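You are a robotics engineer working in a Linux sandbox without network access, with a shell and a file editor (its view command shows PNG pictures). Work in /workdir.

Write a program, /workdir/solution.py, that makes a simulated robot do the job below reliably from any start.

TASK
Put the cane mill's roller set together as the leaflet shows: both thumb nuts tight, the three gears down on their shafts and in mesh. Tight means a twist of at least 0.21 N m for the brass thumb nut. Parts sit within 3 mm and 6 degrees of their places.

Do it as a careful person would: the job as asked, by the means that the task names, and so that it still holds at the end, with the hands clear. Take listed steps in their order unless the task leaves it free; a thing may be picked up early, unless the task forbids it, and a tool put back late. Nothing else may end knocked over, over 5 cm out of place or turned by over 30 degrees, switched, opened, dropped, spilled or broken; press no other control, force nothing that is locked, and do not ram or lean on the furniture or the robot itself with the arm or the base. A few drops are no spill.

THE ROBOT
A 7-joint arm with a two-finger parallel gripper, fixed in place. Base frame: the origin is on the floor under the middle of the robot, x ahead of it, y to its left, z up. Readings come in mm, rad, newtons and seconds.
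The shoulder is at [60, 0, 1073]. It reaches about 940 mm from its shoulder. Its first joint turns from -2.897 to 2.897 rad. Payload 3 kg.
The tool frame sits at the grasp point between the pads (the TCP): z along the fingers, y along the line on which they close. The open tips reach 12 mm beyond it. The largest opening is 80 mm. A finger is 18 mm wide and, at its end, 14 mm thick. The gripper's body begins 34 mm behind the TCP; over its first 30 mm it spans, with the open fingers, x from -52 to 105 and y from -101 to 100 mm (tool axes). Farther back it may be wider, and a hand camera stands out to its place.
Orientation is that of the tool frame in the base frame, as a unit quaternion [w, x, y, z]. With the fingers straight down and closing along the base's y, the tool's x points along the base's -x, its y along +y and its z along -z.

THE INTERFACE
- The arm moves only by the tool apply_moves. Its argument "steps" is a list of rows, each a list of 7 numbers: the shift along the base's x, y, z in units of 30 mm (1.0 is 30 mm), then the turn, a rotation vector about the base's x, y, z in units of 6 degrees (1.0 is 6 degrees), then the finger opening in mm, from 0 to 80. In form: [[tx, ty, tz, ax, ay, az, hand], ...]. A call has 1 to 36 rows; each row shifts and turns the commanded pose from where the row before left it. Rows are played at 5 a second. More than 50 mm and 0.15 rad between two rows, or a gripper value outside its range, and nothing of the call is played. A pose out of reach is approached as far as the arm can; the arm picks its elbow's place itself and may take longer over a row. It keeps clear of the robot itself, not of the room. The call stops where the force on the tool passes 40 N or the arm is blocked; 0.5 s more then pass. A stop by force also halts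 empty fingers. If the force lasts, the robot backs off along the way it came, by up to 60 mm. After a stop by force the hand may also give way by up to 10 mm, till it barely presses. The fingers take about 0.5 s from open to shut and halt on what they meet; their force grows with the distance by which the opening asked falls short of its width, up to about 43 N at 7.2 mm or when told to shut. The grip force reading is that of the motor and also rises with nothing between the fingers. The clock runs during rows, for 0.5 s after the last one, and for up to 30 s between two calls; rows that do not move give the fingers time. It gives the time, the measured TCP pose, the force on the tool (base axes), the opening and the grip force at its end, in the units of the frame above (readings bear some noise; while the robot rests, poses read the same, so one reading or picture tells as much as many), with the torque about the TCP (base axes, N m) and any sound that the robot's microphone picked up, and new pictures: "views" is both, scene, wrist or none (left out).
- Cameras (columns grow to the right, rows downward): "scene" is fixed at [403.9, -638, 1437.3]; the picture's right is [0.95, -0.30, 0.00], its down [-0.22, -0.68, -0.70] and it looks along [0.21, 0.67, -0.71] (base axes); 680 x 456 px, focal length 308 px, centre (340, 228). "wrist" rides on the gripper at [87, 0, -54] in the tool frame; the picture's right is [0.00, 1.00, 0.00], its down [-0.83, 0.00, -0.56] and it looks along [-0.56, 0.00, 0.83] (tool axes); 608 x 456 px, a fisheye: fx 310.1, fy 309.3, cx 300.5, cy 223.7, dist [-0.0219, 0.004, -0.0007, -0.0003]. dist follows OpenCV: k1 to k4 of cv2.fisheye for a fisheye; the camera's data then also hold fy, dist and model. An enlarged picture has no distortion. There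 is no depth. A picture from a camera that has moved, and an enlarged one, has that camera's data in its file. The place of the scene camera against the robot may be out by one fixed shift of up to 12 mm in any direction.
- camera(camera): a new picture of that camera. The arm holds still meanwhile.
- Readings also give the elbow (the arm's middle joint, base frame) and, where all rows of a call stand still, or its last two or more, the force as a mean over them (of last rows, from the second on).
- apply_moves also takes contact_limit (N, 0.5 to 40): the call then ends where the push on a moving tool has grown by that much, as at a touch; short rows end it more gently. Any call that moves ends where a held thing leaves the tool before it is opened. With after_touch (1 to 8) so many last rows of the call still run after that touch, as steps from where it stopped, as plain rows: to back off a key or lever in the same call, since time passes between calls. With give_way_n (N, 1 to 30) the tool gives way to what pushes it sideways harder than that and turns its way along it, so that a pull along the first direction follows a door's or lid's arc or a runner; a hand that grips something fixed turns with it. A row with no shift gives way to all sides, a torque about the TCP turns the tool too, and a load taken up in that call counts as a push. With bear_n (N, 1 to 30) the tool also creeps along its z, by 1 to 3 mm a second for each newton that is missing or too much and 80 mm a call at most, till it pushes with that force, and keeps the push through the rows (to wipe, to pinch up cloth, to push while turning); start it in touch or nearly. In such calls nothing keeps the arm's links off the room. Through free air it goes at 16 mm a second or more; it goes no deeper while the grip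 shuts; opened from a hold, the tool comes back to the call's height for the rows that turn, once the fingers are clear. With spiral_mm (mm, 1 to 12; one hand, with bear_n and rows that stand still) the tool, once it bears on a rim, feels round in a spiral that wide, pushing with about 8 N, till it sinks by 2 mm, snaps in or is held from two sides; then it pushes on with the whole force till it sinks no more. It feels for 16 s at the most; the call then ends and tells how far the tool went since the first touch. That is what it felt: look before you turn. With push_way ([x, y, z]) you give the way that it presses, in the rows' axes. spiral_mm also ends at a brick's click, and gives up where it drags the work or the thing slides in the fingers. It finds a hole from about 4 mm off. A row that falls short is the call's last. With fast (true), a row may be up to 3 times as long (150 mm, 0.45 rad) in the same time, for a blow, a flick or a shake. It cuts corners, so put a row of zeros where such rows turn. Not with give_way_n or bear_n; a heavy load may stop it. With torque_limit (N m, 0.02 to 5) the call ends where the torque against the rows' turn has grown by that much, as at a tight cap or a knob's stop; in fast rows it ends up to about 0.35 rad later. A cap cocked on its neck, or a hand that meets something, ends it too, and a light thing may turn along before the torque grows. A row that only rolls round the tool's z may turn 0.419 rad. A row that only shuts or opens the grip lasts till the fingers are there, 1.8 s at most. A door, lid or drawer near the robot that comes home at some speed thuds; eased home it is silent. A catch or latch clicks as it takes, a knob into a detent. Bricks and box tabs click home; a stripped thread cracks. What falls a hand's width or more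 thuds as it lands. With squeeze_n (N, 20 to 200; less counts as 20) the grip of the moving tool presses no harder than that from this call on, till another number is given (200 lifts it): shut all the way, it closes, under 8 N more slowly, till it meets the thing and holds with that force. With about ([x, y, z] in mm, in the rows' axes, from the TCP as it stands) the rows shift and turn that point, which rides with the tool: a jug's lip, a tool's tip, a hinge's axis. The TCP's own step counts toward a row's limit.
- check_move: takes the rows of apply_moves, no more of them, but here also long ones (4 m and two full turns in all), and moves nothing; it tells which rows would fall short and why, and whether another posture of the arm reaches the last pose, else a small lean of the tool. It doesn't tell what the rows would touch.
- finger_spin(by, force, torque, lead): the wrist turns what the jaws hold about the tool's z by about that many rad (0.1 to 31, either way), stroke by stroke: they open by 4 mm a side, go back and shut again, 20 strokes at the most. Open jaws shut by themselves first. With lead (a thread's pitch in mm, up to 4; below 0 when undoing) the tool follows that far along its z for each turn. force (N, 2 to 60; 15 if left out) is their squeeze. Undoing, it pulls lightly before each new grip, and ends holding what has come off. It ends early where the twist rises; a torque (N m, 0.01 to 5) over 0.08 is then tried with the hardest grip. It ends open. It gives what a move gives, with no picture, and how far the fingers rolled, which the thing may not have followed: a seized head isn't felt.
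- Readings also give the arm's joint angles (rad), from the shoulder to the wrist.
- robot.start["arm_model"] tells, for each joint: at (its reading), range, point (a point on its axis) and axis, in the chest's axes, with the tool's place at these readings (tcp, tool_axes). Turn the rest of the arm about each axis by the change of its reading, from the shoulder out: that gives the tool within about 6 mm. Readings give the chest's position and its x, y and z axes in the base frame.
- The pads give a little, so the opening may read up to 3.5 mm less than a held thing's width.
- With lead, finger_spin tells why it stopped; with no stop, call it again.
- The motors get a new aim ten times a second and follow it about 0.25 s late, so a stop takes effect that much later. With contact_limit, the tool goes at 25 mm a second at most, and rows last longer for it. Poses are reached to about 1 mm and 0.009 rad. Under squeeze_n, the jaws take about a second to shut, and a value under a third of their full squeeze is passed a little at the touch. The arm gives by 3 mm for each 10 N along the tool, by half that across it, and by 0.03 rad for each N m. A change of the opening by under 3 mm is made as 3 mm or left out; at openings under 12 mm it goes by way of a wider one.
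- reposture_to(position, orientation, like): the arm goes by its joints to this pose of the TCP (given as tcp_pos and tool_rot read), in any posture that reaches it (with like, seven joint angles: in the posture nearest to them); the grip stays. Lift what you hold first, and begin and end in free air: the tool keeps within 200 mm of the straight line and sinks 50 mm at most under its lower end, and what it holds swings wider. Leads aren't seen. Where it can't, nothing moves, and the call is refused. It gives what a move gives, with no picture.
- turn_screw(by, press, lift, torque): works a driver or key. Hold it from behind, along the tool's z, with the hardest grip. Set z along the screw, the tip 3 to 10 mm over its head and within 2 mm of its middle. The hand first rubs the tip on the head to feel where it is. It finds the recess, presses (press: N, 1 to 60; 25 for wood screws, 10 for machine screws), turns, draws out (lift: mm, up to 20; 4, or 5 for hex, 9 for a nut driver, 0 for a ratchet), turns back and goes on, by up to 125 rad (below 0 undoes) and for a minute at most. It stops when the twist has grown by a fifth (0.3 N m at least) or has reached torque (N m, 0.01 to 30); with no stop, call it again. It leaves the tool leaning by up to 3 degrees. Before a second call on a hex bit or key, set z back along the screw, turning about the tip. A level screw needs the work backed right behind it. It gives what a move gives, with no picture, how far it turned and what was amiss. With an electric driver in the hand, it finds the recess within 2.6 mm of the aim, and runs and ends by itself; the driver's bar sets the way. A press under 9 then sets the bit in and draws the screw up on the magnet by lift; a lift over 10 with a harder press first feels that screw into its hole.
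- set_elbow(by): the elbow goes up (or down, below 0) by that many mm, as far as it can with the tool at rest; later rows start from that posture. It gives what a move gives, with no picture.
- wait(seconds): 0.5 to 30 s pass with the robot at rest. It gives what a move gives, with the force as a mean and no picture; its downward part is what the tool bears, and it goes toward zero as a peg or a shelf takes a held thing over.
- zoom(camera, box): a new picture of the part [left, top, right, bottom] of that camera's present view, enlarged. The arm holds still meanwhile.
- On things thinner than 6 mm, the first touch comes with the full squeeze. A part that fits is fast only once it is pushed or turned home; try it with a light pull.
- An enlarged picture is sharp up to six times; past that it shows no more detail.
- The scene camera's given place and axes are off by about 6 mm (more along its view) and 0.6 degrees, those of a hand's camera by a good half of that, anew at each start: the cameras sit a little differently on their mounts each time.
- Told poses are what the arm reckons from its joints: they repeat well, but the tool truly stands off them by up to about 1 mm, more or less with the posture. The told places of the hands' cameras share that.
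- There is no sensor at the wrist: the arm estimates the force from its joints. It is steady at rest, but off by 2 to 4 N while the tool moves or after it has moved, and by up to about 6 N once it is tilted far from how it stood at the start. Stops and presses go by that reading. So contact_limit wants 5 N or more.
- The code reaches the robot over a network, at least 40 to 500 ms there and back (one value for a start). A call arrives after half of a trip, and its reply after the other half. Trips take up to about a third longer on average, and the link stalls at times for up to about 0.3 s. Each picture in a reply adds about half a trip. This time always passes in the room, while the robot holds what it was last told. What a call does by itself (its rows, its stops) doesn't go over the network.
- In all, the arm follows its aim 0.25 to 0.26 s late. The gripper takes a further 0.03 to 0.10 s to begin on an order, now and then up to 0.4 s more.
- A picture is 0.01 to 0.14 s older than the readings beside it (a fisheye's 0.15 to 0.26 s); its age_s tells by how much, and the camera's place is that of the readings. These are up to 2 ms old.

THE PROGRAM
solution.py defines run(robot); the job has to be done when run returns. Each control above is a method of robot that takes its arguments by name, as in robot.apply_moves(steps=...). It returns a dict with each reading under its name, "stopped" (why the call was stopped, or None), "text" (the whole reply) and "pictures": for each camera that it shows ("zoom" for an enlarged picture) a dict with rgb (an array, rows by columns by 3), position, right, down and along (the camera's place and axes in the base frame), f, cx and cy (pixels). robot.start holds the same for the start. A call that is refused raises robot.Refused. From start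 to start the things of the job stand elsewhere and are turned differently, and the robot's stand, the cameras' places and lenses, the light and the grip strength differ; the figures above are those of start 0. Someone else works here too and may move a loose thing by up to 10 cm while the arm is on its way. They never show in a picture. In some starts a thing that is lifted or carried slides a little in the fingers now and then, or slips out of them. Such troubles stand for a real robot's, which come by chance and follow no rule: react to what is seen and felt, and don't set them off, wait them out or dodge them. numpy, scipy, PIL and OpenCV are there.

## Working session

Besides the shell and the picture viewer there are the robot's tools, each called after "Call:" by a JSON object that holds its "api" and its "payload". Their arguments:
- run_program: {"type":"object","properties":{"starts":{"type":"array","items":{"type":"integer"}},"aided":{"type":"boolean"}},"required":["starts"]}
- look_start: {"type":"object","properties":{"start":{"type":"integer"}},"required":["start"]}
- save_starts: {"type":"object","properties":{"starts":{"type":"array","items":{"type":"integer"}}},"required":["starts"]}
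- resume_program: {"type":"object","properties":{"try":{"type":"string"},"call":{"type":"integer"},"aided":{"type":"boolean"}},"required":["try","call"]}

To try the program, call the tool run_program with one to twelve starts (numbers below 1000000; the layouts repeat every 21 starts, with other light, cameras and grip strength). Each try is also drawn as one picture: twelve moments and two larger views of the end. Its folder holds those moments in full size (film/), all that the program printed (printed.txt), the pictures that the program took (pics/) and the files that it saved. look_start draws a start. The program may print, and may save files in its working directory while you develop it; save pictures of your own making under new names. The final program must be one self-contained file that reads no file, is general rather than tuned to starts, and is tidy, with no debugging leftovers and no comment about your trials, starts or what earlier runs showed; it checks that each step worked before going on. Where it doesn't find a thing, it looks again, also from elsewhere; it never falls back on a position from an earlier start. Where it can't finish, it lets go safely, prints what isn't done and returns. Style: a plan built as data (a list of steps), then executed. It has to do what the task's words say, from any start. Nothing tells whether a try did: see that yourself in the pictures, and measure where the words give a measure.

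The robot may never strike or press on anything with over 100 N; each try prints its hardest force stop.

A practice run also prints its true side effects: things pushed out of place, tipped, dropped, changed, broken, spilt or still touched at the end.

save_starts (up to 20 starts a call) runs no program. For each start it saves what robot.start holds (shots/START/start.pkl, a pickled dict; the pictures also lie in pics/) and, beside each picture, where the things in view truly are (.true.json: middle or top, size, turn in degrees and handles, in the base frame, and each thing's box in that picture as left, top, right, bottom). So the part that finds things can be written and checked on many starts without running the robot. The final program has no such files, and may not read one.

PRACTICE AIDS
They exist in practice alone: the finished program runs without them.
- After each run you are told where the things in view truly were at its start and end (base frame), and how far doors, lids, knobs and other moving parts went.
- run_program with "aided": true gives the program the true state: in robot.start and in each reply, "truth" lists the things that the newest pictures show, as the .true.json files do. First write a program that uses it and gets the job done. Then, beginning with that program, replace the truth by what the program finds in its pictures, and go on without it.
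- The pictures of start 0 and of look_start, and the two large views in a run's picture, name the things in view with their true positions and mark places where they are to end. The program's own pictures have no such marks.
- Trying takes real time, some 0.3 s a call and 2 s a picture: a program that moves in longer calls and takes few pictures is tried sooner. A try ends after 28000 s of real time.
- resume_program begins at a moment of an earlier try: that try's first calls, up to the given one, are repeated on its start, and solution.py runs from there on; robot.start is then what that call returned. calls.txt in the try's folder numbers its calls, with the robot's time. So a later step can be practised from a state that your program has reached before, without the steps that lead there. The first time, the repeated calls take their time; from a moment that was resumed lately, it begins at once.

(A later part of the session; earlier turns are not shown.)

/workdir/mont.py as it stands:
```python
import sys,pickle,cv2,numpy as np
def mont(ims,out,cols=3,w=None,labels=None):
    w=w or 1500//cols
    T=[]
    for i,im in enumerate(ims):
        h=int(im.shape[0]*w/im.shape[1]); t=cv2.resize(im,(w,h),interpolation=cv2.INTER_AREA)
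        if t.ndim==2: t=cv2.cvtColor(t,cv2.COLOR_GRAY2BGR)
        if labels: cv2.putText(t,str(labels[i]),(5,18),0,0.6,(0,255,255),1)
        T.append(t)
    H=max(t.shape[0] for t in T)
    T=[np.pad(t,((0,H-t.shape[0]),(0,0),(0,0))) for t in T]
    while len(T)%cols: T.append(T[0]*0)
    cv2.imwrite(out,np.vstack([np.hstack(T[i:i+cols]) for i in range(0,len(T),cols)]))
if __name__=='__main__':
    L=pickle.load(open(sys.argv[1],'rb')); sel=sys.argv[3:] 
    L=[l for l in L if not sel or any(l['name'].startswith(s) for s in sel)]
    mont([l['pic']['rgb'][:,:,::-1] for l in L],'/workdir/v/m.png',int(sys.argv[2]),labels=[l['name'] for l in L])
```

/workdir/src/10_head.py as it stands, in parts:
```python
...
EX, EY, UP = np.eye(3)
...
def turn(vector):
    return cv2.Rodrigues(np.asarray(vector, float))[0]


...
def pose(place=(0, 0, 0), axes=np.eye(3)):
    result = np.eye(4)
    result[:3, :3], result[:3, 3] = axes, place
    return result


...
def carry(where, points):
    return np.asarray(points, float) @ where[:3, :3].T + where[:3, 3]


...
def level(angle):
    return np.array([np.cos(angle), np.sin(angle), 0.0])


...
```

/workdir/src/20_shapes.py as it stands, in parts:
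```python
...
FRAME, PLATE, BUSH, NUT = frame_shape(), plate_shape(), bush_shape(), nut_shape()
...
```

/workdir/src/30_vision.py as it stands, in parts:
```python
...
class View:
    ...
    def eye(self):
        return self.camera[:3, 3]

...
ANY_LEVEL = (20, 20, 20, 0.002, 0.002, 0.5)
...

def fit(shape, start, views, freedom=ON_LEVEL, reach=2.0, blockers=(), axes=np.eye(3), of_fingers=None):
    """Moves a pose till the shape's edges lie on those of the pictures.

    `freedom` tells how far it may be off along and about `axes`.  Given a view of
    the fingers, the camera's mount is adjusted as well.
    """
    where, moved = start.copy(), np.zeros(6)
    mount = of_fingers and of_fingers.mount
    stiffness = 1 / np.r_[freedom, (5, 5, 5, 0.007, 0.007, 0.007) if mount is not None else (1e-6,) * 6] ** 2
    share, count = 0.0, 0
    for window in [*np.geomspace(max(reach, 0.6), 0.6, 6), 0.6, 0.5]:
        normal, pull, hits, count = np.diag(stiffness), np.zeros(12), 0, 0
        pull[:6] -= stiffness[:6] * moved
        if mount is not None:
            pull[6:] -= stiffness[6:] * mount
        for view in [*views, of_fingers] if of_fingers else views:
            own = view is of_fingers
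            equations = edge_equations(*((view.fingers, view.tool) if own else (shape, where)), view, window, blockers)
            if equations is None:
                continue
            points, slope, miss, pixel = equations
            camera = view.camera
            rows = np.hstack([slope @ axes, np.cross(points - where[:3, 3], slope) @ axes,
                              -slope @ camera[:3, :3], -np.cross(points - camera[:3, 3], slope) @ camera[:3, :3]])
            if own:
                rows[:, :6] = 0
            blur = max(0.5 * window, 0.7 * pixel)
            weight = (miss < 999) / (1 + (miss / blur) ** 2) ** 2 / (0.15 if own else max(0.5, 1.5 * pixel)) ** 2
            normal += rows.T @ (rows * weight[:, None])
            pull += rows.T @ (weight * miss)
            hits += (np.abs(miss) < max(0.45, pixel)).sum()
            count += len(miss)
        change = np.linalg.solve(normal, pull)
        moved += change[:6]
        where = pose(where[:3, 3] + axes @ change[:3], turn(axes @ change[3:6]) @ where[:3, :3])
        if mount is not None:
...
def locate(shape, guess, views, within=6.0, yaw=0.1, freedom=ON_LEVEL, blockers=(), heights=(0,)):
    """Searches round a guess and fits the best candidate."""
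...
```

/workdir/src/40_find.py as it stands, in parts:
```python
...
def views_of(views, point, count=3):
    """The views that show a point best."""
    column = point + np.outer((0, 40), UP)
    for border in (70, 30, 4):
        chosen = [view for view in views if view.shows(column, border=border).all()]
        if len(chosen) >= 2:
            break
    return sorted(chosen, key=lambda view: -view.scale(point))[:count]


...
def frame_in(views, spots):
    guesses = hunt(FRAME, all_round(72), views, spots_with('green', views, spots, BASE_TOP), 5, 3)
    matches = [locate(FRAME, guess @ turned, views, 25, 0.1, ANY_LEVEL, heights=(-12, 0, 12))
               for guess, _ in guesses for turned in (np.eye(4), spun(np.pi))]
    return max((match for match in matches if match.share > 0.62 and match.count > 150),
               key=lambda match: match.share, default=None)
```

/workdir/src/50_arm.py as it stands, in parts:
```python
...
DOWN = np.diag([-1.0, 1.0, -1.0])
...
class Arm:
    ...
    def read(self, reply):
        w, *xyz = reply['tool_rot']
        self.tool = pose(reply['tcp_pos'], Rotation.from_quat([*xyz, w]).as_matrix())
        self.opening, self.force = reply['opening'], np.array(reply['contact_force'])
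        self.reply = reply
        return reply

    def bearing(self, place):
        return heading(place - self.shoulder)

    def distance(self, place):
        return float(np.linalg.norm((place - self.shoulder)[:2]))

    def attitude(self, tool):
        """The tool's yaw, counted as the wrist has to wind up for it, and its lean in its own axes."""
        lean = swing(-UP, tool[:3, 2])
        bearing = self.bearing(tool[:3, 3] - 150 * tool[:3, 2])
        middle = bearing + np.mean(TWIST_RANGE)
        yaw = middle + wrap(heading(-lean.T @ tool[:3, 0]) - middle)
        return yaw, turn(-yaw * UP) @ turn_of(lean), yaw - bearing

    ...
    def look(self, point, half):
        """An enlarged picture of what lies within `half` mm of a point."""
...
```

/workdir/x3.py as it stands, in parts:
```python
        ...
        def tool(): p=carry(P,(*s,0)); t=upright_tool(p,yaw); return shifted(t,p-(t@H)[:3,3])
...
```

```bash
cd /workdir; cat src/50_arm.py src/60_scene.py; cat x_dev.py x5.py dev.py
```

```text
# ---------------------------------------------------------------- the arm

DOWN = np.diag([-1.0, 1.0, -1.0])
TWIST_RANGE = (-108 * DEG, 198 * DEG)
ARM_LENGTH, WRIST_BEHIND, WRIST_ASIDE = 714.0, 207.0, 88.0


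def upright_tool(place, yaw):
    return pose(place, turn(yaw * UP) @ DOWN)


def viewpoint(point, distance, yaw, pitch=0.0):
    """The tool's pose that has a point in the middle of the camera's free view."""
    tool = upright_tool((0, 0, 0), yaw) @ spun(pitch, EY)
    return shifted(tool, point - carry(tool @ HAND_CAMERA, distance * unit(np.array([0, -0.12, 1]))))


class Arm:
    """Moves the tool by poses and takes pictures with the hand camera."""

    def __init__(self, robot):
        self.robot = robot
        self.shoulder = np.add(robot.start['chest position'], robot.start['arm_model']['point'][1])
        self.lens = robot.start['pictures']['wrist']
        self.mount = np.zeros(6)
        self.read(robot.start)
        self.aim, self.hand = self.tool, min(self.opening, 80.0)

    def read(self, reply):
        w, *xyz = reply['tool_rot']
        self.tool = pose(reply['tcp_pos'], Rotation.from_quat([*xyz, w]).as_matrix())
        self.opening, self.force = reply['opening'], np.array(reply['contact_force'])
        self.reply = reply
        return reply

    def bearing(self, place):
        return heading(place - self.shoulder)

    def distance(self, place):
        return float(np.linalg.norm((place - self.shoulder)[:2]))

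    def attitude(self, tool):
        """The tool's yaw, counted as the wrist has to wind up for it, and its lean in its own axes."""
        lean = swing(-UP, tool[:3, 2])
        bearing = self.bearing(tool[:3, 3] - 150 * tool[:3, 2])
        middle = bearing + np.mean(TWIST_RANGE)
        yaw = middle + wrap(heading(-lean.T @ tool[:3, 0]) - middle)
        return yaw, turn(-yaw * UP) @ turn_of(lean), yaw - bearing

    def stretch(self, tool):
        """How far from the shoulder the wrist has to be for a pose."""
        along = tool[:3, 2]
        back = tool[:3, 3] - WRIST_BEHIND * along - self.shoulder
        return float(np.linalg.norm(back - WRIST_ASIDE * unit(back - (back @ along) * along)))

    def can_take(self, tool):
        return self.stretch(tool) <= ARM_LENGTH and TWIST_RANGE[0] <= self.attitude(tool)[2] <= TWIST_RANGE[1]

    def drawn_in(self, tool, distance=np.inf):
        """The pose moved toward the robot till it is in easy reach and within the distance."""
        while self.stretch(tool) > ARM_LENGTH - 6 or self.distance(tool[:3, 3]) > distance:
            tool = shifted(tool, -3 * level(self.bearing(tool[:3, 3])))
        return tool

    def station(self, bearing, distance, height):
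        return upright_tool((*(self.shoulder + distance * level(bearing))[:2], height), bearing)

    def between(self, start, end, stride=45.0, turning=0.135):
        """Poses on the way from start (left out) to end."""
        (yaw, lean, _), (end_yaw, end_lean, _) = self.attitude(start), self.attitude(end)
        shift = end[:3, 3] - start[:3, 3]
        angle = np.hypot(end_yaw - yaw, np.linalg.norm(end_lean - lean))
        count = int(max(1, np.ceil(np.linalg.norm(shift) / stride), np.ceil(angle / turning)))
        return [pose(start[:3, 3] + s * shift, turn((yaw + s * (end_yaw - yaw)) * UP)
                     @ turn(lean + s * (end_lean - lean)) @ DOWN) for s in np.arange(1, count + 1) / count]

    def rows(self, poses):
        return [[*map(float, (b[:3, 3] - a[:3, 3]) / 30), *map(float, turn_of(b[:3, :3] @ a[:3, :3].T) / (6 * DEG)),
                 float(self.hand)] for a, b in zip([self.aim, *poses], poses)]

    def play(self, poses, **options):
        """Runs through the poses; gives the reason if it was stopped."""
        for first in range(0, len(poses), 36):
            batch = poses[first:first + 36]
            stopped = self.read(self.robot.apply_moves(steps=self.rows(batch), **options))['stopped']
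            self.aim = batch[-1]
            if stopped or 'bear_n' in options or 'give_way_n' in options:
                self.aim = self.tool
            if stopped:
                return stopped
        return None

    def go(self, *targets, stride=45.0, opening=None, **options):
        if opening is not None:
            self.hand = float(np.clip(opening, 0, 80))
        poses = [self.aim]
        for target in targets:
            if not np.allclose(poses[-1], target, atol=1e-6):
                poses += self.between(poses[-1], target, stride)
        return self.play(poses[1:] or poses, **options)

    def miss(self, target):
        return (float(np.linalg.norm(target[:3, 3] - self.tool[:3, 3])),
                float(np.linalg.norm(turn_of(target[:3, :3] @ self.tool[:3, :3].T))))

    def reach(self, *targets, **options):
        """A move through free air that has to arrive."""
        for _ in range(3):
            stopped = self.go(*targets, **options)
            if stopped:
                raise Trouble(f'the arm was stopped: {stopped}')
            shift, angle = self.miss(targets[-1])
            if shift < 1.2 and angle < 0.6 * DEG:
                return
            self.aim, targets = self.tool, targets[-1:]
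        if shift > 3 or angle > 2 * DEG:
            raise Trouble('the arm fell short of a pose')

    def set_opening(self, opening, **options):
        self.hand = float(np.clip(opening, 0, 80))
        return self.play([self.aim], **options)

    def look(self, point, half):
        """An enlarged picture of what lies within `half` mm of a point."""
        lens = self.lens
        local = carry(inverse(self.tool @ HAND_CAMERA), point)
        angle = np.arctan2(np.linalg.norm(local[:2]), local[2])
        size = np.clip(1.1 * half * lens['f'] / np.linalg.norm(local), 45, 200)
        middle = unit(local[:2]) * angle * (1 + lens['dist'][0] * angle ** 2) * lens['f'] + (lens['cx'], lens['cy'])
        middle = np.clip(middle, size, np.array(lens['rgb'].shape[1::-1]) - size)
        return self.zoom([*(middle - size), *(middle + size)])

    def zoom(self, box):
        picture = self.robot.zoom(camera='wrist', box=[int(edge) for edge in box])['pictures']['zoom']
        camera = np.array([picture[k] for k in ('right', 'down', 'along')]).T
        axes = turn(turn_of(camera @ HAND_CAMERA[:3, :3].T))
        place = (self.tool[:3, 3] + picture['position'] - axes @ HAND_CAMERA[:3, 3]) / 2
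        return View(picture, self.mount, pose(place, axes), self.opening)


# ---------------------------------------------------------------- what stands on the table

SURVEY_BOX = (130, 0, 470, 340)
SURVEY_STEP = 20 * DEG
TABLE_DROPS = (330, 300, 360, 270, 390)


class Scene:
    """Everything that the hand camera has shown, and the free space between."""

    def __init__(self, arm):
        self.arm = arm
        self.level = self.frame = self.leaflet = self.corner = None
        self.wall = -np.inf
        self.trays, self.loose, self.fitted = [], [], []

    def find_frame(self):
        """Looks along the table from above till the frame shows; gives the views taken round it."""
        arm, views = self.arm, {}
        first, height = arm.bearing(arm.tool[:3, 3]), arm.shoulder[2] + 40
        arm.reach(pose((*arm.tool[:2, 3], max(height, arm.tool[2, 3])), arm.tool[:3, :3]))

        def views_from(numbers):
            for number in numbers:
                if number not in views and abs(first + number * SURVEY_STEP) < 2.3:
                    arm.reach(arm.station(first + number * SURVEY_STEP, 420, height))
                    views[number] = arm.zoom(SURVEY_BOX)
            return [views[number] for number in numbers if number in views]

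        for drop, middle in itertools.product(TABLE_DROPS, (0, -2, 2, -4, 4, -6, 6)):
            seen = views_from((middle - 1, middle, middle + 1))
            match = frame_in(seen, spots_near(arm.shoulder - drop * UP, 1000, 5))
            if match:
                self.frame, self.level = match.pose, match.pose[2, 3]
                middle = round((arm.bearing(match.pose[:3, 3]) - first) / SURVEY_STEP)
                return views_from(range(middle + 2, middle - 3, -1))
        raise Trouble('the frame was not found')

    def calibrate(self, views):
        """Finds how the camera sits on the hand, from the fingertips and from views all round the frame."""
        arm, middle = self.arm, carry(self.frame, (0, 0, 50))
        bearing, near = arm.bearing(middle), []
        for twist, pitch, distance in ((0, -15, 330), (-85, 0, 270), (0, 20, 280), (85, 0, 270), (165, 0, 290)):
            tool = arm.drawn_in(viewpoint(middle, distance, bearing + twist * DEG, pitch * DEG))
            if self.room(tool, 40) > 25:
                self.travel(tool, opening=40)
                near.append(arm.look(middle, 120))
        of_fingers = arm.look(carry(arm.tool, (9, 0, 2)), 32)
        of_fingers.hand = []
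        for reach in (8, 2, 1):
            match = fit(FRAME, self.frame, near + views, ANY_LEVEL, reach, of_fingers=of_fingers)
            self.frame, self.level = flat(*match.pose[:3, 3], heading(match.pose[:3, 0])), match.pose[2, 3]
        return match

    def find_surroundings(self, views):
        middle, ahead = self.frame[:3, 3], self.arm.bearing(self.frame[:3, 3])
        facing = [spun(ahead - np.pi / 2 + angle) for angle in span(40 * DEG, 2 * DEG)]
        for guess, score in hunt(LEAFLET, facing, views, spots_near(middle + 200 * level(ahead), 260, 8), 8, 1):
            if score > 0.4:
                self.leaflet = locate(LEAFLET, guess, views, 10, 0.04).pose
        corners = [shifted(turned, middle) @ pose((-600, -250, 0)) for turned in facing]
        guess, score = best_of(CORNER, views, corners, square_grid(260, 10), 10)
        if score > 0.3:
            self.corner = locate(CORNER, guess, views, 15, 0.04).pose
            floor = [shifted(self.corner, -self.level * UP) @ pose((x, 0, 0)) for x in range(0, -300, -5)]
            strip = np.outer(np.linspace(-300, -100, 9), EY)
            red = [painted(views, carry(where, strip), 'red') > 0.5 for where in floor]
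            self.wall = -5.0 * np.argmax(red) + 15

    def obstacles(self):
        around = [(LEAFLET, self.leaflet)] if self.leaflet is not None else []
        return around + self.trays + self.assembly() + [(part.shape, part.pose) for part in self.loose]

    def assembly(self):
        return [(FRAME, self.frame)] + [(shape, self.frame @ where) for shape, where in self.fitted]

    def clearance(self, points, skip=None):
        """The least distance of the points from the table, the wall and all known things."""
        gaps = [points[:, 2].min() - self.level]
        if self.corner is not None:
            gaps.append(carry(inverse(self.corner), points)[:, 0].min() - self.wall)
        for shape, where in self.obstacles():
            near = points[np.linalg.norm(points - where[:3, 3], axis=1) < shape.size + 30]
            if len(near) and where is not skip:
                gaps.append(shape.gap(carry(inverse(where), near)).min())
        return min(gaps)

    def room(self, tool, opening, skip=None):
        """How much room the hand has in a pose.  The fingers may touch what stands at `skip`."""
        return min(self.clearance(carry(tool, finger_skin(round(opening))), skip),
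                   self.clearance(carry(tool, HAND_SKIN)))

    def travel(self, target, opening=None, load=None):
        """Goes to a pose by the shortest way that clears everything; `load` are points that ride with the tool."""
        arm = self.arm
        body = np.vstack([HAND_SKIN[::3], finger_skin(80)[::3], finger_skin(20)[::3]] + ([] if load is None else [load]))
        raised = []
        for end in (arm.aim, target):
            lowest = carry(end, body)[:, 2].min()
            raised.append(arm.drawn_in(shifted(end, max(0, self.level + 175 - lowest) * UP)))
        ways = [[arm.aim, target], raised]
        ways += [[raised[0], arm.drawn_in(raised[0], limit), arm.drawn_in(raised[1], limit), raised[1]]
                 for limit in (650, 560, 470)]

        def margin(way):
            poses = [way[0]] + [step for a, b in zip(way, way[1:]) for step in arm.between(a, b, 25, 0.2)]
            if max(map(arm.stretch, poses)) > max(ARM_LENGTH, arm.stretch(way[0]), arm.stretch(way[-1])):
                return -np.inf
            return min(self.clearance(carry(tool, body)) for tool in poses)

        margins = []
        for way in ways:
            margins.append(margin(way))
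            if margins[-1] > 20:
                break
        way = ways[int(np.argmax(margins))]
        if way is ways[0] and margins[0] <= 20:
            way = ways[1 + int(np.argmax(margins[1:]))]
        arm.reach(*way, target, opening=opening)

    def far_views(self):
        arm, views = self.arm, []
        for number in range(-2, 3):
            tool = arm.station(arm.bearing(self.frame[:3, 3]) + number * 18 * DEG, 690, self.level + 320)
            if self.room(tool, 80) > 25:
                self.travel(tool, opening=80)
                views.append(arm.zoom(SURVEY_BOX))
        return views


# ---- dev only
import pickle
np.set_printoptions(precision=2, suppress=True, linewidth=170)
LOG = []
_zoom = Arm.zoom
def _logged_zoom(self, box):
    v = _zoom(self, box)
    v.index = len(LOG)
    LOG.append(dict(jpg=cv2.imencode('.jpg', v.rgb, [1, 97])[1], f=v.focal, c=v.centre + .5, tool=v.tool, opening=self.opening, mount=self.mount.copy(), fits=[], clock=self.reply['clock']))
    return v
Arm.zoom = _logged_zoom
_fit = fit
def fit(shape, start, views, *a, **k):
    m = _fit(shape, start, views, *a, **k)
    for v in views:
        if hasattr(v, 'index'): LOG[v.index]['fits'].append((shape.name, m.pose, m.share, start))
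    return m
def show(w): return '[%.2f %.2f %.2f] yaw %.1f tilt %.1f' % (*w[:3, 3], heading(w[:3, 0]) / DEG, tilt(w) / DEG)
def dump(): pickle.dump(LOG, open('log.pkl', 'wb'))
def run(robot):
    try: go(robot)
    finally: dump()
def resumed(robot):
    if 'arm_model' not in robot.start or 'wrist' not in robot.start.get('pictures',{}):
        r=robot.camera(camera='wrist'); d=dict(robot.start); d.update(r); d.setdefault('arm_model',dict(point=[0,[60,0,0]])); d.setdefault('chest position',[0,0,1073]); robot.start=d
def go(robot):
    import time
    t0=time.process_time(); arm=Arm(robot); sc=Scene(arm); TR=[]; z=robot.zoom
    def zz(**k):
        r=z(**k); TR.extend(r.get('truth') or []); return r
    robot.zoom=zz
    V=sc.find_frame(); print('frame',show(sc.frame),len(LOG),'%.1f'%(time.process_time()-t0)); sc.find_surroundings(V)
    m=sc.calibrate(V); print('cal',show(sc.frame),round(m.share,2),arm.mount[:3],arm.mount[3:]/DEG,'wall',sc.wall,sc.leaflet is not None,sc.corner is not None,'%.1f'%(time.process_time()-t0))
    V2=sc.far_views()
    pickle.dump(dict(truth=TR,inner=[v.index for v in V],outer=[v.index for v in V2],mount=arm.mount,frame=sc.frame,leaflet=sc.leaflet,corner=sc.corner,wall=sc.wall,shoulder=arm.shoulder),open('survey.pkl','wb'))
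"dev helpers: load the library, draw overlays"
import glob,pickle,sys,os
src=''.join(open(f).read() for f in sorted(glob.glob('/workdir/src/[1-8]*.py')))
exec(compile(src,'lib','exec'))
from mont import mont
np.set_printoptions(precision=2,suppress=True,linewidth=170)
def oldview(l,mount):
    p=l['pic']; A=np.array([p['right'],p['down'],p['along']]).T; R=turn(turn_of(A@HAND_CAMERA[:3,:3].T))
    t=pose((np.array(p['position'])-R@HAND_CAMERA[:3,3]+l['p'])/2,R)
    v=View(p,np.zeros(6) if mount is None else mount,t,l.get('opening',80)); v.name=l['name']; return v
def overlay(v,items,gain=True):
    im=(np.sqrt(v.rgb[:,:,::-1]/255.)*255).astype(np.uint8).copy()
    for k,(s,w) in enumerate(items):
        P,T=s.edges(w,v.eye); P=P[v.shows(P)]
        for u in v.project(P): cv2.circle(im,(int(u[0]*8),int(u[1]*8)),11,[(0,0,255),(255,0,0),(0,255,255),(255,0,255)][k%4],-1,cv2.LINE_AA,3)
    return im
def show(w): return '[%.2f %.2f %.2f] yaw %.1f tilt %.1f'%(*w[:3,3],heading(w[:3,0])/DEG,tilt(w)/DEG)
SHAPES={s.name:s for s in globals().values() if isinstance(s,Shape)}
def loadlog(d):
    out=[]
    for i,l in enumerate(pickle.load(open(d+'/log.pkl','rb'))):
        c=l['tool']@HAND_CAMERA
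        v=View(dict(rgb=cv2.imdecode(l['jpg'],1),f=l['f'],cx=l['c'][0],cy=l['c'][1],position=c[:3,3]),l['mount'],l['tool'],l['opening'])
        v.l=l; v.name=str(i); out.append(v)
    return out
def oldsurvey(s):
    L=pickle.load(open('/workdir/runs/%s_start%d/log.pkl'%('008' if s<10 else '009',s),'rb'))
    T={}
    for l in L:
        for t in l['truth'] or []: T[(t['name'],tuple(np.round(np.array(t['centre'])/8)))]=t
    return [oldview(l,None) for l in L if l['name'][0]=='z'],list(T.values())
ALL=[s for s in range(20) if s!=12]
```

```bash
cd /workdir; cat x1.py x2.py x3.py x4.py; cat vw.py mont.py tab.py
```

```text
def run(robot):
    try: go(robot)
    finally: dump()
def go(robot):
    arm=Arm(robot); T=robot.start['truth']
    def tr(name):
        return [flat(*t['centre'][:2],t['foot_top_z'][0],t['yaw']*DEG) for t in T if t['name']==name]
    def st(tag,r=None): print('   ',tag,arm.tool[:3,3],'F',arm.force,'M',arm.reply['moment'],'op',arm.opening,arm.reply['finger_force'],r or '',arm.reply.get('sound',''))
    def at(t,z): return pose((*t[:2,3],z),t[:3,:3])
    def travel(t,z,**k): arm.reach(at(arm.aim,max(z,arm.aim[2,3])),at(t,z),t,**k)
    F=tr('cane mill frame')[0]; c=carry(F,(0,0,50)); az=arm.bearing(c); views=[]
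    for yaw,pitch,d,off in[(0,20,300,0),(-80,0,260,40),(-20,0,250,-60),(40,15,330,60),(100,0,260,-30),(175,0,260,0)]:
        R=turn((az+yaw*DEG)*UP)@DOWN@turn(EY*pitch*DEG); cam=R@HAND_CAMERA[:3,:3]
        t=pose(c-cam[:,2]*d+cam[:,0]*off-R@HAND_CAMERA[:3,3],R)
        if yaw==175: t=pose(c+[0,0,170]+level(az)*30,R)
        arm.reach(t); views+=[arm.look(c,115),arm.look(carry(F,(0,0,33)),55)]
    ms=[locate(FRAME,F,[v],8,.03) for v in views[::2]]; print([round(m.share,2) for m in ms])
    m=fit(FRAME,F,views,reach=6,mount=arm.mount); m=fit(FRAME,m.pose,views,reach=1,mount=arm.mount); F=m.pose
    print('frame',show(F),m.share,arm.mount[:3],arm.mount[3:]/DEG)
    def yawopt(p,base,period,pref=0):
        b=arm.bearing(p); return b+pref+wrap(base-b-pref,period)
    def pick(shape,guess,height,width,yawfn,zs,mid,half,off=(0,0),squeeze=200):
        p=carry(guess,(*off,height)); t=upright_tool(p,yawfn(guess))
        travel(shifted(t,UP*55),zs,opening=width+14)
        v=arm.look(carry(guess,(0,0,mid)),half); m=locate(shape,guess,[v],6,.2); print(shape.name,'far',show(m.pose),round(m.share,2))
        t=upright_tool(carry(m.pose,(*off,height)),yawfn(m.pose)); arm.reach(shifted(t,UP*24))
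        v2=arm.look(carry(guess,(0,0,mid)),half); m=fit(shape,m.pose,[v,v2]); print('   near',show(m.pose),round(m.share,2))
        t=upright_tool(carry(m.pose,(*off,height)),yawfn(m.pose))
        st('down',arm.go(t,contact_limit=8)); st('shut',arm.set_opening(0,squeeze_n=squeeze)); H=inverse(arm.tool)@m.pose
        arm.reach(shifted(arm.aim,UP*30),stride=15); st('lift'); arm.read(robot.wait(seconds=1)); st('weight')
        return inhand(shape,H,mid,half)
    def inhand(shape,H,mid,half):
        v=arm.look(carry(arm.tool@H,(0,0,mid)),half); m=fit(shape,v.tool@H,[v],(3,.3,2,.01,.1,.05),2,axes=v.tool[:3,:3]); H2=inverse(v.tool)@m.pose
        print('   inhand',H2[:3,3],'was',H[:3,3],'rot',turn_of(H2[:3,:3]@H[:3,:3].T)/DEG,round(m.share,2)); return H2
    def seeframe(F,block=()):
        v=arm.look(carry(F,(0,0,60)),110); m=fit(FRAME,F,[v],(5,5,.3,.002,.002,.02),2,block); print('   frame',show(m.pose),round(m.share,2)); return m.pose
    placed=[]
    for shape,g,s in zip([LARGE_ROLLER,SMALL_ROLLER,SMALL_ROLLER],tr('large mill roller')+tr('small mill roller'),SHAFTS):
        H=pick(shape,g,115,10,lambda w:yawopt(w[:3,3],heading(w[:3,0]),np.pi/2),1020,75,60)
        p=carry(F,(*s,ROLLER_FOOT)); goal=min([flat(*p,heading(F[:3,0])+k*np.pi/2) for k in range(4)],key=lambda w:abs(arm.attitude(w@inverse(H))[2]))
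        travel(at(goal@inverse(H),1015),1015); F=seeframe(F,placed+[(shape,arm.tool@H)])
        goal=pose(carry(F,(*s,ROLLER_FOOT)),goal[:3,:3])
        arm.reach(shifted(goal@inverse(H),UP*20),stride=20); H=inhand(shape,H,55,60); t=goal@inverse(H)
        arm.reach(shifted(t,UP*16)); print('   err',(arm.tool@H)[:3,3]-goal[:3,3])
        st('insert',arm.go(shifted(t,-UP*6),contact_limit=8,stride=4)); print('   foot',(arm.tool@H)[:3,3]-goal[:3,3])
        if (arm.tool@H)[2,3]-goal[2,3]>6:
            st('spiral',arm.play([arm.aim]*2,bear_n=8,spiral_mm=3)); print(arm.reply['text'][:400]); print('   foot',(arm.tool@H)[:3,3]-goal[:3,3])
        st('open',arm.set_opening(24)); arm.reach(shifted(arm.aim,UP*45))
        v=arm.look(carry(goal,(0,0,85)),50); m=fit(shape,goal,[v],(2,2,5,.03,.03,.1),3,placed); print('   placed',show(m.pose),m.pose[:3,3]-goal[:3,3],round(m.share,2)); placed.append((shape,m.pose))
    g=tr('bearing plate')[0]; g=g@pose((0,2,0))
    H=pick(PLATE,g,20,10,lambda w:yawopt(w[:3,3],heading(w[:3,0]),np.pi,45*DEG),940,6,125,(0,TAB_Y))
    goal=F@pose((0,0,POST_TOP)); t=goal@inverse(H); print('twist',arm.attitude(t)[2]/DEG)
    travel(shifted(t,UP*60),930); F=seeframe(F,placed+[(PLATE,arm.tool@H)]); goal=F@pose((0,0,POST_TOP))
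    arm.reach(shifted(goal@inverse(H),UP*19),stride=10); H=inhand(PLATE,H,6,125); t=goal@inverse(H); arm.reach(shifted(t,UP*17))
    arm.look(carry(F,(90,0,120)),20); arm.look(carry(F,(-90,0,120)),20)
    st('insert',arm.go(shifted(t,-UP*3),contact_limit=8,stride=4)); print('   foot',(arm.tool@H)[:3,3]-goal[:3,3]); inhand(PLATE,H,6,125)
    st('open',arm.set_opening(24)); arm.reach(shifted(arm.aim,UP*70))
    v=arm.look(goal[:3,3],125); m=fit(PLATE,goal,[v],FREE,3,placed); print('   placed',show(m.pose),m.pose[:3,3]-goal[:3,3],round(m.share,2))
    for g,s in zip(tr('brass thumb nut'),POSTS):
        H=pick(NUT,g,17,30,lambda w:arm.bearing(w[:3,3]),930,12,25)
        p=carry(F,(*s,POST_TOP+6)); t=upright_tool(p,arm.bearing(p)); t=shifted(t,p-(t@H)[:3,3])
        travel(shifted(t,UP*25),930); arm.look(carry(F,(*s,125)),35); H=inhand(NUT,H,12,25); t=shifted(t,p-(t@H)[:3,3]); arm.reach(shifted(t,UP*11))
        st('touch',arm.go(t,contact_limit=6,stride=3)); print('   foot',(arm.tool@H)[:3,3]-p)
        for k in range(3):
            r=arm.read(robot.finger_spin(by=31,torque=.3,lead=1.25)); arm.aim=arm.tool; arm.hand=arm.opening
            print({k:v for k,v in r.items() if k not in('text','pictures','truth','joint angles','elbow','chest position','chest axes')})
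            if r['stopped'] or 'twist' in r['text'] or 'tight' in r['text']: break
        arm.set_opening(44); arm.reach(shifted(arm.aim,UP*40)); v=arm.look(p,30); m=locate(NUT,flat(*p),[v],2,freedom=(.3,.3,5,.01,.01,1),heights=range(0,8)); print('   placed',m.pose[:3,3]-p,m.share)
def go(robot):
    arm=Arm(robot); T=robot.start['truth']; S=[]
    def st(tag,r=None): print('   ',tag,arm.tool[:3,3],'F',arm.force,'M',arm.reply['moment'],'op',arm.opening,arm.reply['finger_force'],r or '',arm.reply.get('sound',''))
    sv=View(robot.start['pictures']['scene'])
    def scene(p,half):
        u=sv.project(p); s=half*sv.scale(p)
        pic=robot.zoom(camera='scene',box=[int(max(0,u[0]-s)),int(max(0,u[1]-s)),int(min(679,u[0]+s)),int(min(455,u[1]+s))])['pictures']['zoom']; S.append((pic,arm.tool,arm.opening)); pickle.dump(S,open('scene.pkl','wb'))
    t=[t for t in T if t['name']=='cane mill frame'][0]; F=flat(*t['centre'][:2],740,t['yaw']*DEG); c=carry(F,(0,0,50)); az=arm.bearing(c); views=[]
    for yaw,pitch,d,off in[(0,20,300,0),(-80,0,260,40),(40,15,330,60),(100,0,260,-30)]:
        R=turn((az+yaw*DEG)*UP)@DOWN@turn(EY*pitch*DEG); cam=R@HAND_CAMERA[:3,:3]
        arm.reach(pose(c-cam[:,2]*d+cam[:,0]*off-R@HAND_CAMERA[:3,3],R)); views+=[arm.look(c,115)]
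    m=fit(FRAME,F,views,reach=6,mount=arm.mount); m=fit(FRAME,m.pose,views,reach=1,mount=arm.mount); print('frame',show(m.pose),m.share,arm.mount[:3],arm.mount[3:]/DEG)
    # hand pictures: tool z across the scene camera's line of sight
    p=arm.shoulder+level(az)*480+UP*30; 
    for k in range(4):
        yaw=heading(p-sv.eye)+k*np.pi/2; arm.reach(upright_tool(p,yaw)); scene(p+UP*90,170)
    g=np.array([t for t in T if t['name']=='large mill roller'][0]['centre']); b=arm.bearing(g)
    arm.reach(upright_tool(g+UP*170+level(b)*20,b)); v=arm.look(g,90)
    sh=LARGE_ROLLER; lie=lambda a: pose(g,turn(UP*a)@turn(EY*np.pi/2))@pose((0,0,-59.5))
    w,s=best_of(sh,[v],[lie(a) for a in np.arange(0,360,5)*DEG],square_grid(8,2),2); m=fit(sh,w,[v],(5,5,1,.02,.02,.2),3); print(show(m.pose),s,m.share); w=m.pose
    ax=w[:3,2]
    def inhand(H):
        v=arm.look(carry(arm.tool@H,(0,0,60)),75); h=carry(H,(0,0,93))
        st_=[v.tool@pose(h)@spun(a,EY)@pose(-h)@H for a in np.arange(-100,101,2)*DEG]
        w,s=best_of(sh,[v],st_,square_grid(4,2),2); m=fit(sh,w,[v],(3,1,3,.03,.1,.03),3,axes=v.tool[:3,:3]); H2=inverse(v.tool)@m.pose
        print('   inhand grasp pt',carry(H2,(0,0,93)),'axis',H2[:3,2],'tilt',tilt(m.pose)/DEG,round(s,2),round(m.share,2)); return H2
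    P=carry(w,(0,0,93))+UP*3; t=upright_tool(P,heading(ax)+np.pi)   # camera over the shaft's end
    print('twist',arm.attitude(t)[2]/DEG)
    arm.reach(shifted(t,UP*60),opening=30); st('down',arm.go(t,contact_limit=8)); st('shut',arm.set_opening(0,squeeze_n=200)); H=inverse(arm.tool)@w
    for k in range(2):
        arm.reach(shifted(arm.aim,UP*15),stride=8); st('lift'); H=inhand(H)
    arm.reach(shifted(arm.aim,UP*90),stride=10); st('lift'); H=inhand(H); arm.read(robot.wait(seconds=5)); H=inhand(H); scene(arm.tool[:3,3],150)
    st('soft',arm.set_opening(0,squeeze_n=20)); arm.read(robot.wait(seconds=2)); st('w'); H=inhand(H);  arm.read(robot.wait(seconds=10)); H=inhand(H); scene(arm.tool[:3,3],150)
    st('hard',arm.set_opening(0,squeeze_n=200))
    cur=arm.tool@H; R=swing(cur[:3,2],UP); t=pose(arm.aim[:3,3],R@arm.aim[:3,:3]); print('tool tilt',np.arccos(-t[2,2])/DEG)
    if -t[2,2]>.6:
        arm.reach(t); H=inhand(H); cur=arm.tool@H; arm.reach(pose(arm.aim[:3,3],swing(cur[:3,2],UP)@arm.aim[:3,:3])); H=inhand(H)
        st('set',arm.go(shifted(arm.aim,UP*(736-(arm.tool@H)[2,3])),contact_limit=6)); H=inhand(H); st('open',arm.set_opening(30)); arm.reach(arm.aim@pose((0,0,-50))); scene(arm.tool[:3,3],150)
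def go(robot):
    resumed(robot); arm=Arm(robot); arm.mount[:]=[-3.78,.24,-1.03,.03*DEG,.25*DEG,-.4*DEG]
    def st(tag,r=None): print('   ',tag,arm.tool[:3,3],'F',arm.force,'M',arm.reply['moment'],'op',arm.opening,arm.reply['finger_force'],(r or '')[:60],arm.reply.get('sound',''))
    def at(t,z): return pose((*t[:2,3],z),t[:3,:3])
    def travel(t,z,**k): arm.reach(at(arm.aim,max(z,arm.aim[2,3])),at(t,z),t,**k)
    az=arm.bearing(arm.tool[:3,3])
    P=flat(467.6,459,848.2,-111.5*DEG)
    def pick(shape,guess,height,width,yaw,mid,half):
        t=upright_tool(carry(guess,(0,0,height)),yaw); travel(shifted(t,UP*55),930,opening=width+14)
        v=arm.look(carry(guess,(0,0,mid)),half); m=locate(shape,guess,[v],6,1); print(shape.name,'far',show(m.pose),round(m.share,2))
        t=upright_tool(carry(m.pose,(0,0,height)),yaw); arm.reach(shifted(t,UP*24))
        v2=arm.look(carry(guess,(0,0,mid)),half); m=fit(shape,m.pose,[v,v2]); print('   near',show(m.pose),round(m.share,2))
        t=upright_tool(carry(m.pose,(0,0,height)),yaw)
        st('down',arm.go(t,contact_limit=8)); st('shut',arm.set_opening(0,squeeze_n=200)); H=inverse(arm.tool)@m.pose
        arm.reach(shifted(arm.aim,UP*30),stride=15); return inhand(shape,H,mid,half)
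    def inhand(shape,H,mid,half):
        v=arm.look(carry(arm.tool@H,(0,0,mid)),half); m=fit(shape,v.tool@H,[v],(3,.3,1,.01,.05,.05),2,axes=v.tool[:3,:3]); H2=inverse(v.tool)@m.pose
        print('   inhand',H2[:3,3],'was',H[:3,3],'rot',turn_of(H2[:3,:3]@H[:3,:3].T)/DEG,round(m.share,2)); return H2
    fy=heading(P[:3,0])+np.pi
    for g,s,yaw in zip([(593,248),(644,183),(745,164)],SHAFTS,(fy-np.pi/2,fy-45*DEG,fy+45*DEG)):
        g=flat(*g,744); H=pick(BUSH,g,19.5,32,arm.bearing(g[:3,3]),10,25)
        def tool(): p=carry(P,(*s,0)); t=upright_tool(p,yaw); return shifted(t,p-(t@H)[:3,3])
        travel(shifted(tool(),UP*45),940); v=arm.look(carry(P,(*s,6)),100); m=fit(PLATE,P,[v],(3,3,1,.005,.005,.02),2,[(BUSH,arm.tool@H)]); P=m.pose; print('   plate',show(P),m.share)
        H=inhand(BUSH,H,10,25); arm.reach(shifted(tool(),UP*37)); st('insert',arm.go(shifted(tool(),-UP*4),contact_limit=8,stride=4)); print('   foot',(arm.tool@H)[:3,3]-carry(P,(*s,0)))
        if (arm.tool@H)[2,3]-P[2,3]>1.5:
            arm.look(carry(arm.tool@H,(0,0,6)),30); st('spiral',arm.play([arm.aim]*2,bear_n=20,spiral_mm=2)); print(arm.reply['text'][:300]); print('   foot',(arm.tool@H)[:3,3]-carry(P,(*s,0)))
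        inhand(BUSH,H,10,25); st('open',arm.set_opening(40)); arm.reach(shifted(arm.aim,UP*45))
        v=arm.look(carry(P,(*s,15)),30); m=fit(BUSH,P@pose((*s,0)),[v],(.5,.5,5,.01,.01,.1),3); print('   placed',m.pose[:3,3]-carry(P,(*s,0)),round(m.share,2))
    big=None
    for shape,rs,g,s in zip([LARGE_GEAR,SMALL_GEAR,SMALL_GEAR],[LARGE_ROLLER,SMALL_ROLLER,SMALL_ROLLER],[(575,150),(513,213),(637,88)],SHAFTS):
        g=flat(*g,744); H=pick(shape,g,25.5,24,arm.bearing(g[:3,3]),15,40)
        p=carry(P,(*s,ROLLER_FOOT-POST_TOP)); b=arm.bearing(p); travel(upright_tool(p+UP*190,b),950)
        v=arm.look(p+UP*112,16); m=locate(rs,flat(*p),[v],2,1,blockers=[(PLATE,P),(BUSH,P@pose((*s,0))),(shape,arm.tool@H)]); print('   shaft',show(m.pose),m.pose[:3,3]-p,m.share,m.count)
        goal=min([flat(*p[:2],P[2,3]+14,heading(m.pose[:3,0])+k*np.pi/2) for k in range(4)],key=lambda w:abs(arm.attitude(w@inverse(H))[2]))
        arm.reach(shifted(goal@inverse(H),UP*26)); H=inhand(shape,H,15,40); arm.reach(shifted(goal@inverse(H),UP*23))
        if big is not None:
            st('square',arm.go(shifted(goal@inverse(H),UP*13.5),contact_limit=8,stride=4)); print('   foot',(arm.tool@H)[:3,3]-goal[:3,3])
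            line=heading(goal[:3,3]-big[:3,3]); want=line+np.pi+np.pi/12-wrap(heading(big[:3,0])-line,np.pi/8)*16/12
            d=wrap(want-heading(goal[:3,0]),np.pi/6); print('   mesh turn',d/DEG); goal=goal@spun(d); arm.reach(shifted(goal@inverse(H),UP*13.5)); st('turned'); arm.look(goal[:3,3]+UP*15,70)
        st('insert',arm.go(shifted(goal@inverse(H),-UP*4),contact_limit=8,stride=4)); print('   foot',(arm.tool@H)[:3,3]-goal[:3,3])
        inhand(shape,H,15,40); st('open',arm.set_opening(32)); arm.reach(shifted(arm.aim,UP*45))
        v=arm.look(goal[:3,3]+UP*12,70); m=fit(shape,goal,[v],(1,1,5,.01,.01,.1),3); print('   placed',show(m.pose),m.pose[:3,3]-goal[:3,3],round(m.share,2))
        if big is None: big=m.pose
    # how much twist does a nut bear?
    p=carry(P,(90,0,23)); t=upright_tool(p,arm.bearing(p)); travel(shifted(t,UP*60),940,opening=40); arm.look(p,80)
def go(robot):
    resumed(robot); arm=Arm(robot); arm.mount[:]=[-3.78,.24,-1.03,.03*DEG,.25*DEG,-.4*DEG]; arm.hand=40
    p=np.array([498.7,542.9,854.5]); b=arm.bearing(p); arm.reach(upright_tool(p+UP*55,b+100*DEG)); v=arm.look(p+UP*12,25); m=locate(NUT,flat(*p),[v],3); print(show(m.pose),m.share)
    arm.go(pose(m.pose[:3,3]+UP*18,arm.aim[:3,:3]),contact_limit=8)
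    for t in (.2,.25,.3,.35,.4,.5,.6,.8,1.0):
        arm.set_opening(0,squeeze_n=200); y0=heading(arm.tool[:3,0]); m0=arm.reply['moment'][2]
        s=arm.play([arm.aim@spun(k*1.5*DEG) for k in range(1,15)],torque_limit=t); r=arm.reply
        print(t,(s or '')[:70],'turned %.1f'%(wrap(heading(arm.tool[:3,0])-y0)/DEG),m0,r['moment'],r.get('sound'),r['opening'],r['finger_force'],r['clock'])
        arm.set_opening(38); tr=[x for x in robot.zoom(camera='wrist',box=[200,200,400,400]).get('truth',[]) if 'nut' in x['name']]; print('     ',[(x['centre'],x['yaw']) for x in tr])
"vw.py rundir cols idx... : logged views with their last fits"
from dev import *
V=loadlog(sys.argv[1]); idx=[]
for a in sys.argv[3:]:
    idx+=list(range(int(a.split(':')[0]),int(a.split(':')[1] or len(V)))) if ':' in a else [int(a)]
ims=[];lab=[]
for i in idx:
    v=V[i]; F={}
    for n,w,s,_ in v.l['fits']:
        if n in SHAPES: F[(n,tuple((w[:2,3]/25).round()))]=(SHAPES[n],w,s)
    ims.append(overlay(v,[f[:2] for f in F.values()][-6:])); lab.append('%d t%d '%(i,v.l['clock'])+' '.join('%.2f'%f[2] for f in list(F.values())[-6:]))
c=int(sys.argv[2]); mont(ims,'/workdir/v/m.png',c,min(608,1400//c),lab)
import sys,pickle,cv2,numpy as np
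def mont(ims,out,cols=3,w=None,labels=None):
    w=w or 1500//cols
    T=[]
    for i,im in enumerate(ims):
        h=int(im.shape[0]*w/im.shape[1]); t=cv2.resize(im,(w,h),interpolation=cv2.INTER_AREA)
        if t.ndim==2: t=cv2.cvtColor(t,cv2.COLOR_GRAY2BGR)
        if labels: cv2.putText(t,str(labels[i]),(5,18),0,0.6,(0,255,255),1)
        T.append(t)
    H=max(t.shape[0] for t in T)
    T=[np.pad(t,((0,H-t.shape[0]),(0,0),(0,0))) for t in T]
    while len(T)%cols: T.append(T[0]*0)
    cv2.imwrite(out,np.vstack([np.hstack(T[i:i+cols]) for i in range(0,len(T),cols)]))
if __name__=='__main__':
    L=pickle.load(open(sys.argv[1],'rb')); sel=sys.argv[3:] 
    L=[l for l in L if not sel or any(l['name'].startswith(s) for s in sel)]
    mont([l['pic']['rgb'][:,:,::-1] for l in L],'/workdir/v/m.png',int(sys.argv[2]),labels=[l['name'] for l in L])
import json,pickle,sys
for s in map(int,sys.argv[1:]):
    d=pickle.load(open(f'shots/{s}/start.pkl','rb'))
    print('== start',s,d['tcp_pos'],d['chest position'],'scene',d['pictures']['scene']['position'],d['pictures']['scene']['f'])
    t=json.load(open(f'shots/{s}/pics/000_scene.true.json'))['things']
    for x in sorted(t,key=lambda x:x['name']):
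        print('  ',x['name'].ljust(18),x['centre'],x['size'],'yaw',x['yaw'],'tilt',x['tilt'],x['foot_top_z'], {k:v for k,v in x.items() if k not in('name','centre','size','yaw','tilt','foot_top_z','box')} or '')
```

View /workdir/start0/pics/000_scene.png

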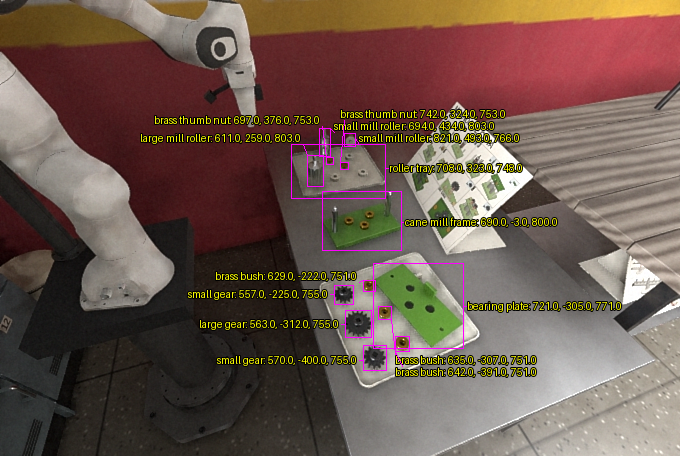

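```bash
cd /workdir; python3 - <<'E'
import re
def sub(f,a,b):
    s=open(f).read(); assert s.count(a)==1,(f,a,s.count(a)); open(f,'w').write(s.replace(a,b))
sub('src/50_arm.py','''        """Poses on the way from start (left out) to end."""
        (yaw, lean, _), (end_yaw, end_lean, _) = self.attitude(start), self.attitude(end)
        shift = end[:3, 3] - start[:3, 3]
        angle = np.hypot(end_yaw - yaw, np.linalg.norm(end_lean - lean))
        count = int(max(1, np.ceil(np.linalg.norm(shift) / stride), np.ceil(angle / turning)))
        return [pose(start[:3, 3] + s * shift, turn((yaw + s * (end_yaw - yaw)) * UP)
                     @ turn(lean + s * (end_lean - lean)) @ DOWN) for s in np.arange(1, count + 1) / count]
''','''        """Poses on the way from start (left out) to end, along an arc round the robot."""
        first, last = (np.r_[self.bearing(tool[:3, 3]), self.distance(tool[:3, 3]), tool[2, 3], np.hstack(
            self.attitude(tool)[:2])] for tool in (start, end))
        change = last - first
        length = np.linalg.norm(change[:3] * (max(first[1], last[1]), 1, 1))
        count = int(max(1, np.ceil(length / stride), np.ceil(np.linalg.norm(change[3:]) / turning)))
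        return [pose((*(self.shoulder + distance * level(bearing))[:2], height), turn(yaw * UP) @ turn(lean) @ DOWN)
                for bearing, distance, height, yaw, *lean in np.linspace(first, last, count + 1)[1:]]
''')
sub('src/40_find.py','''    matches = [locate(FRAME, guess @ turned, views, 25, 0.1, ANY_LEVEL, heights=(-12, 0, 12))
''','''    matches = [locate(FRAME, guess @ turned, views_of(views, guess[:3, 3], 1), 25, 0.1, ANY_LEVEL, heights=(-12, 0, 12))
''')
sub('src/40_find.py','''        if len(chosen) >= 2:
''','''        if len(chosen) >= min(2, count):
''')
sub('src/30_vision.py','''axes=np.eye(3), of_fingers=None):''','''axes=np.eye(3), of_fingers=()):''')
sub('src/30_vision.py','''Given a view of
''','''Given views of
''')
sub('src/30_vision.py','''    mount = of_fingers and of_fingers.mount
''','''    mount = of_fingers[0].mount if of_fingers else None
''')
sub('src/30_vision.py','''        for view in [*views, of_fingers] if of_fingers else views:
            own = view is of_fingers
''','''        for view in [*views, *of_fingers]:
            own = view in of_fingers
''')
sub('src/30_vision.py','(0.15 if own else','(0.25 if own else')
sub('src/60_scene.py','''        bearing, near = arm.bearing(middle), []
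''','''        bearing, near, of_fingers = arm.bearing(middle), [], []
''')
sub('src/60_scene.py','''                near.append(arm.look(middle, 120))
        of_fingers = arm.look(carry(arm.tool, (9, 0, 2)), 32)
        of_fingers.hand = []
''','''                near.append(arm.look(middle, 120))
                if len(of_fingers) < 4:
                    of_fingers.append(arm.look(carry(arm.tool, (9, 0, 2)), 32))
                    of_fingers[-1].hand = []
''')
E
./build.sh x_dev.py x5.py
```

```text
927 solution.py
```

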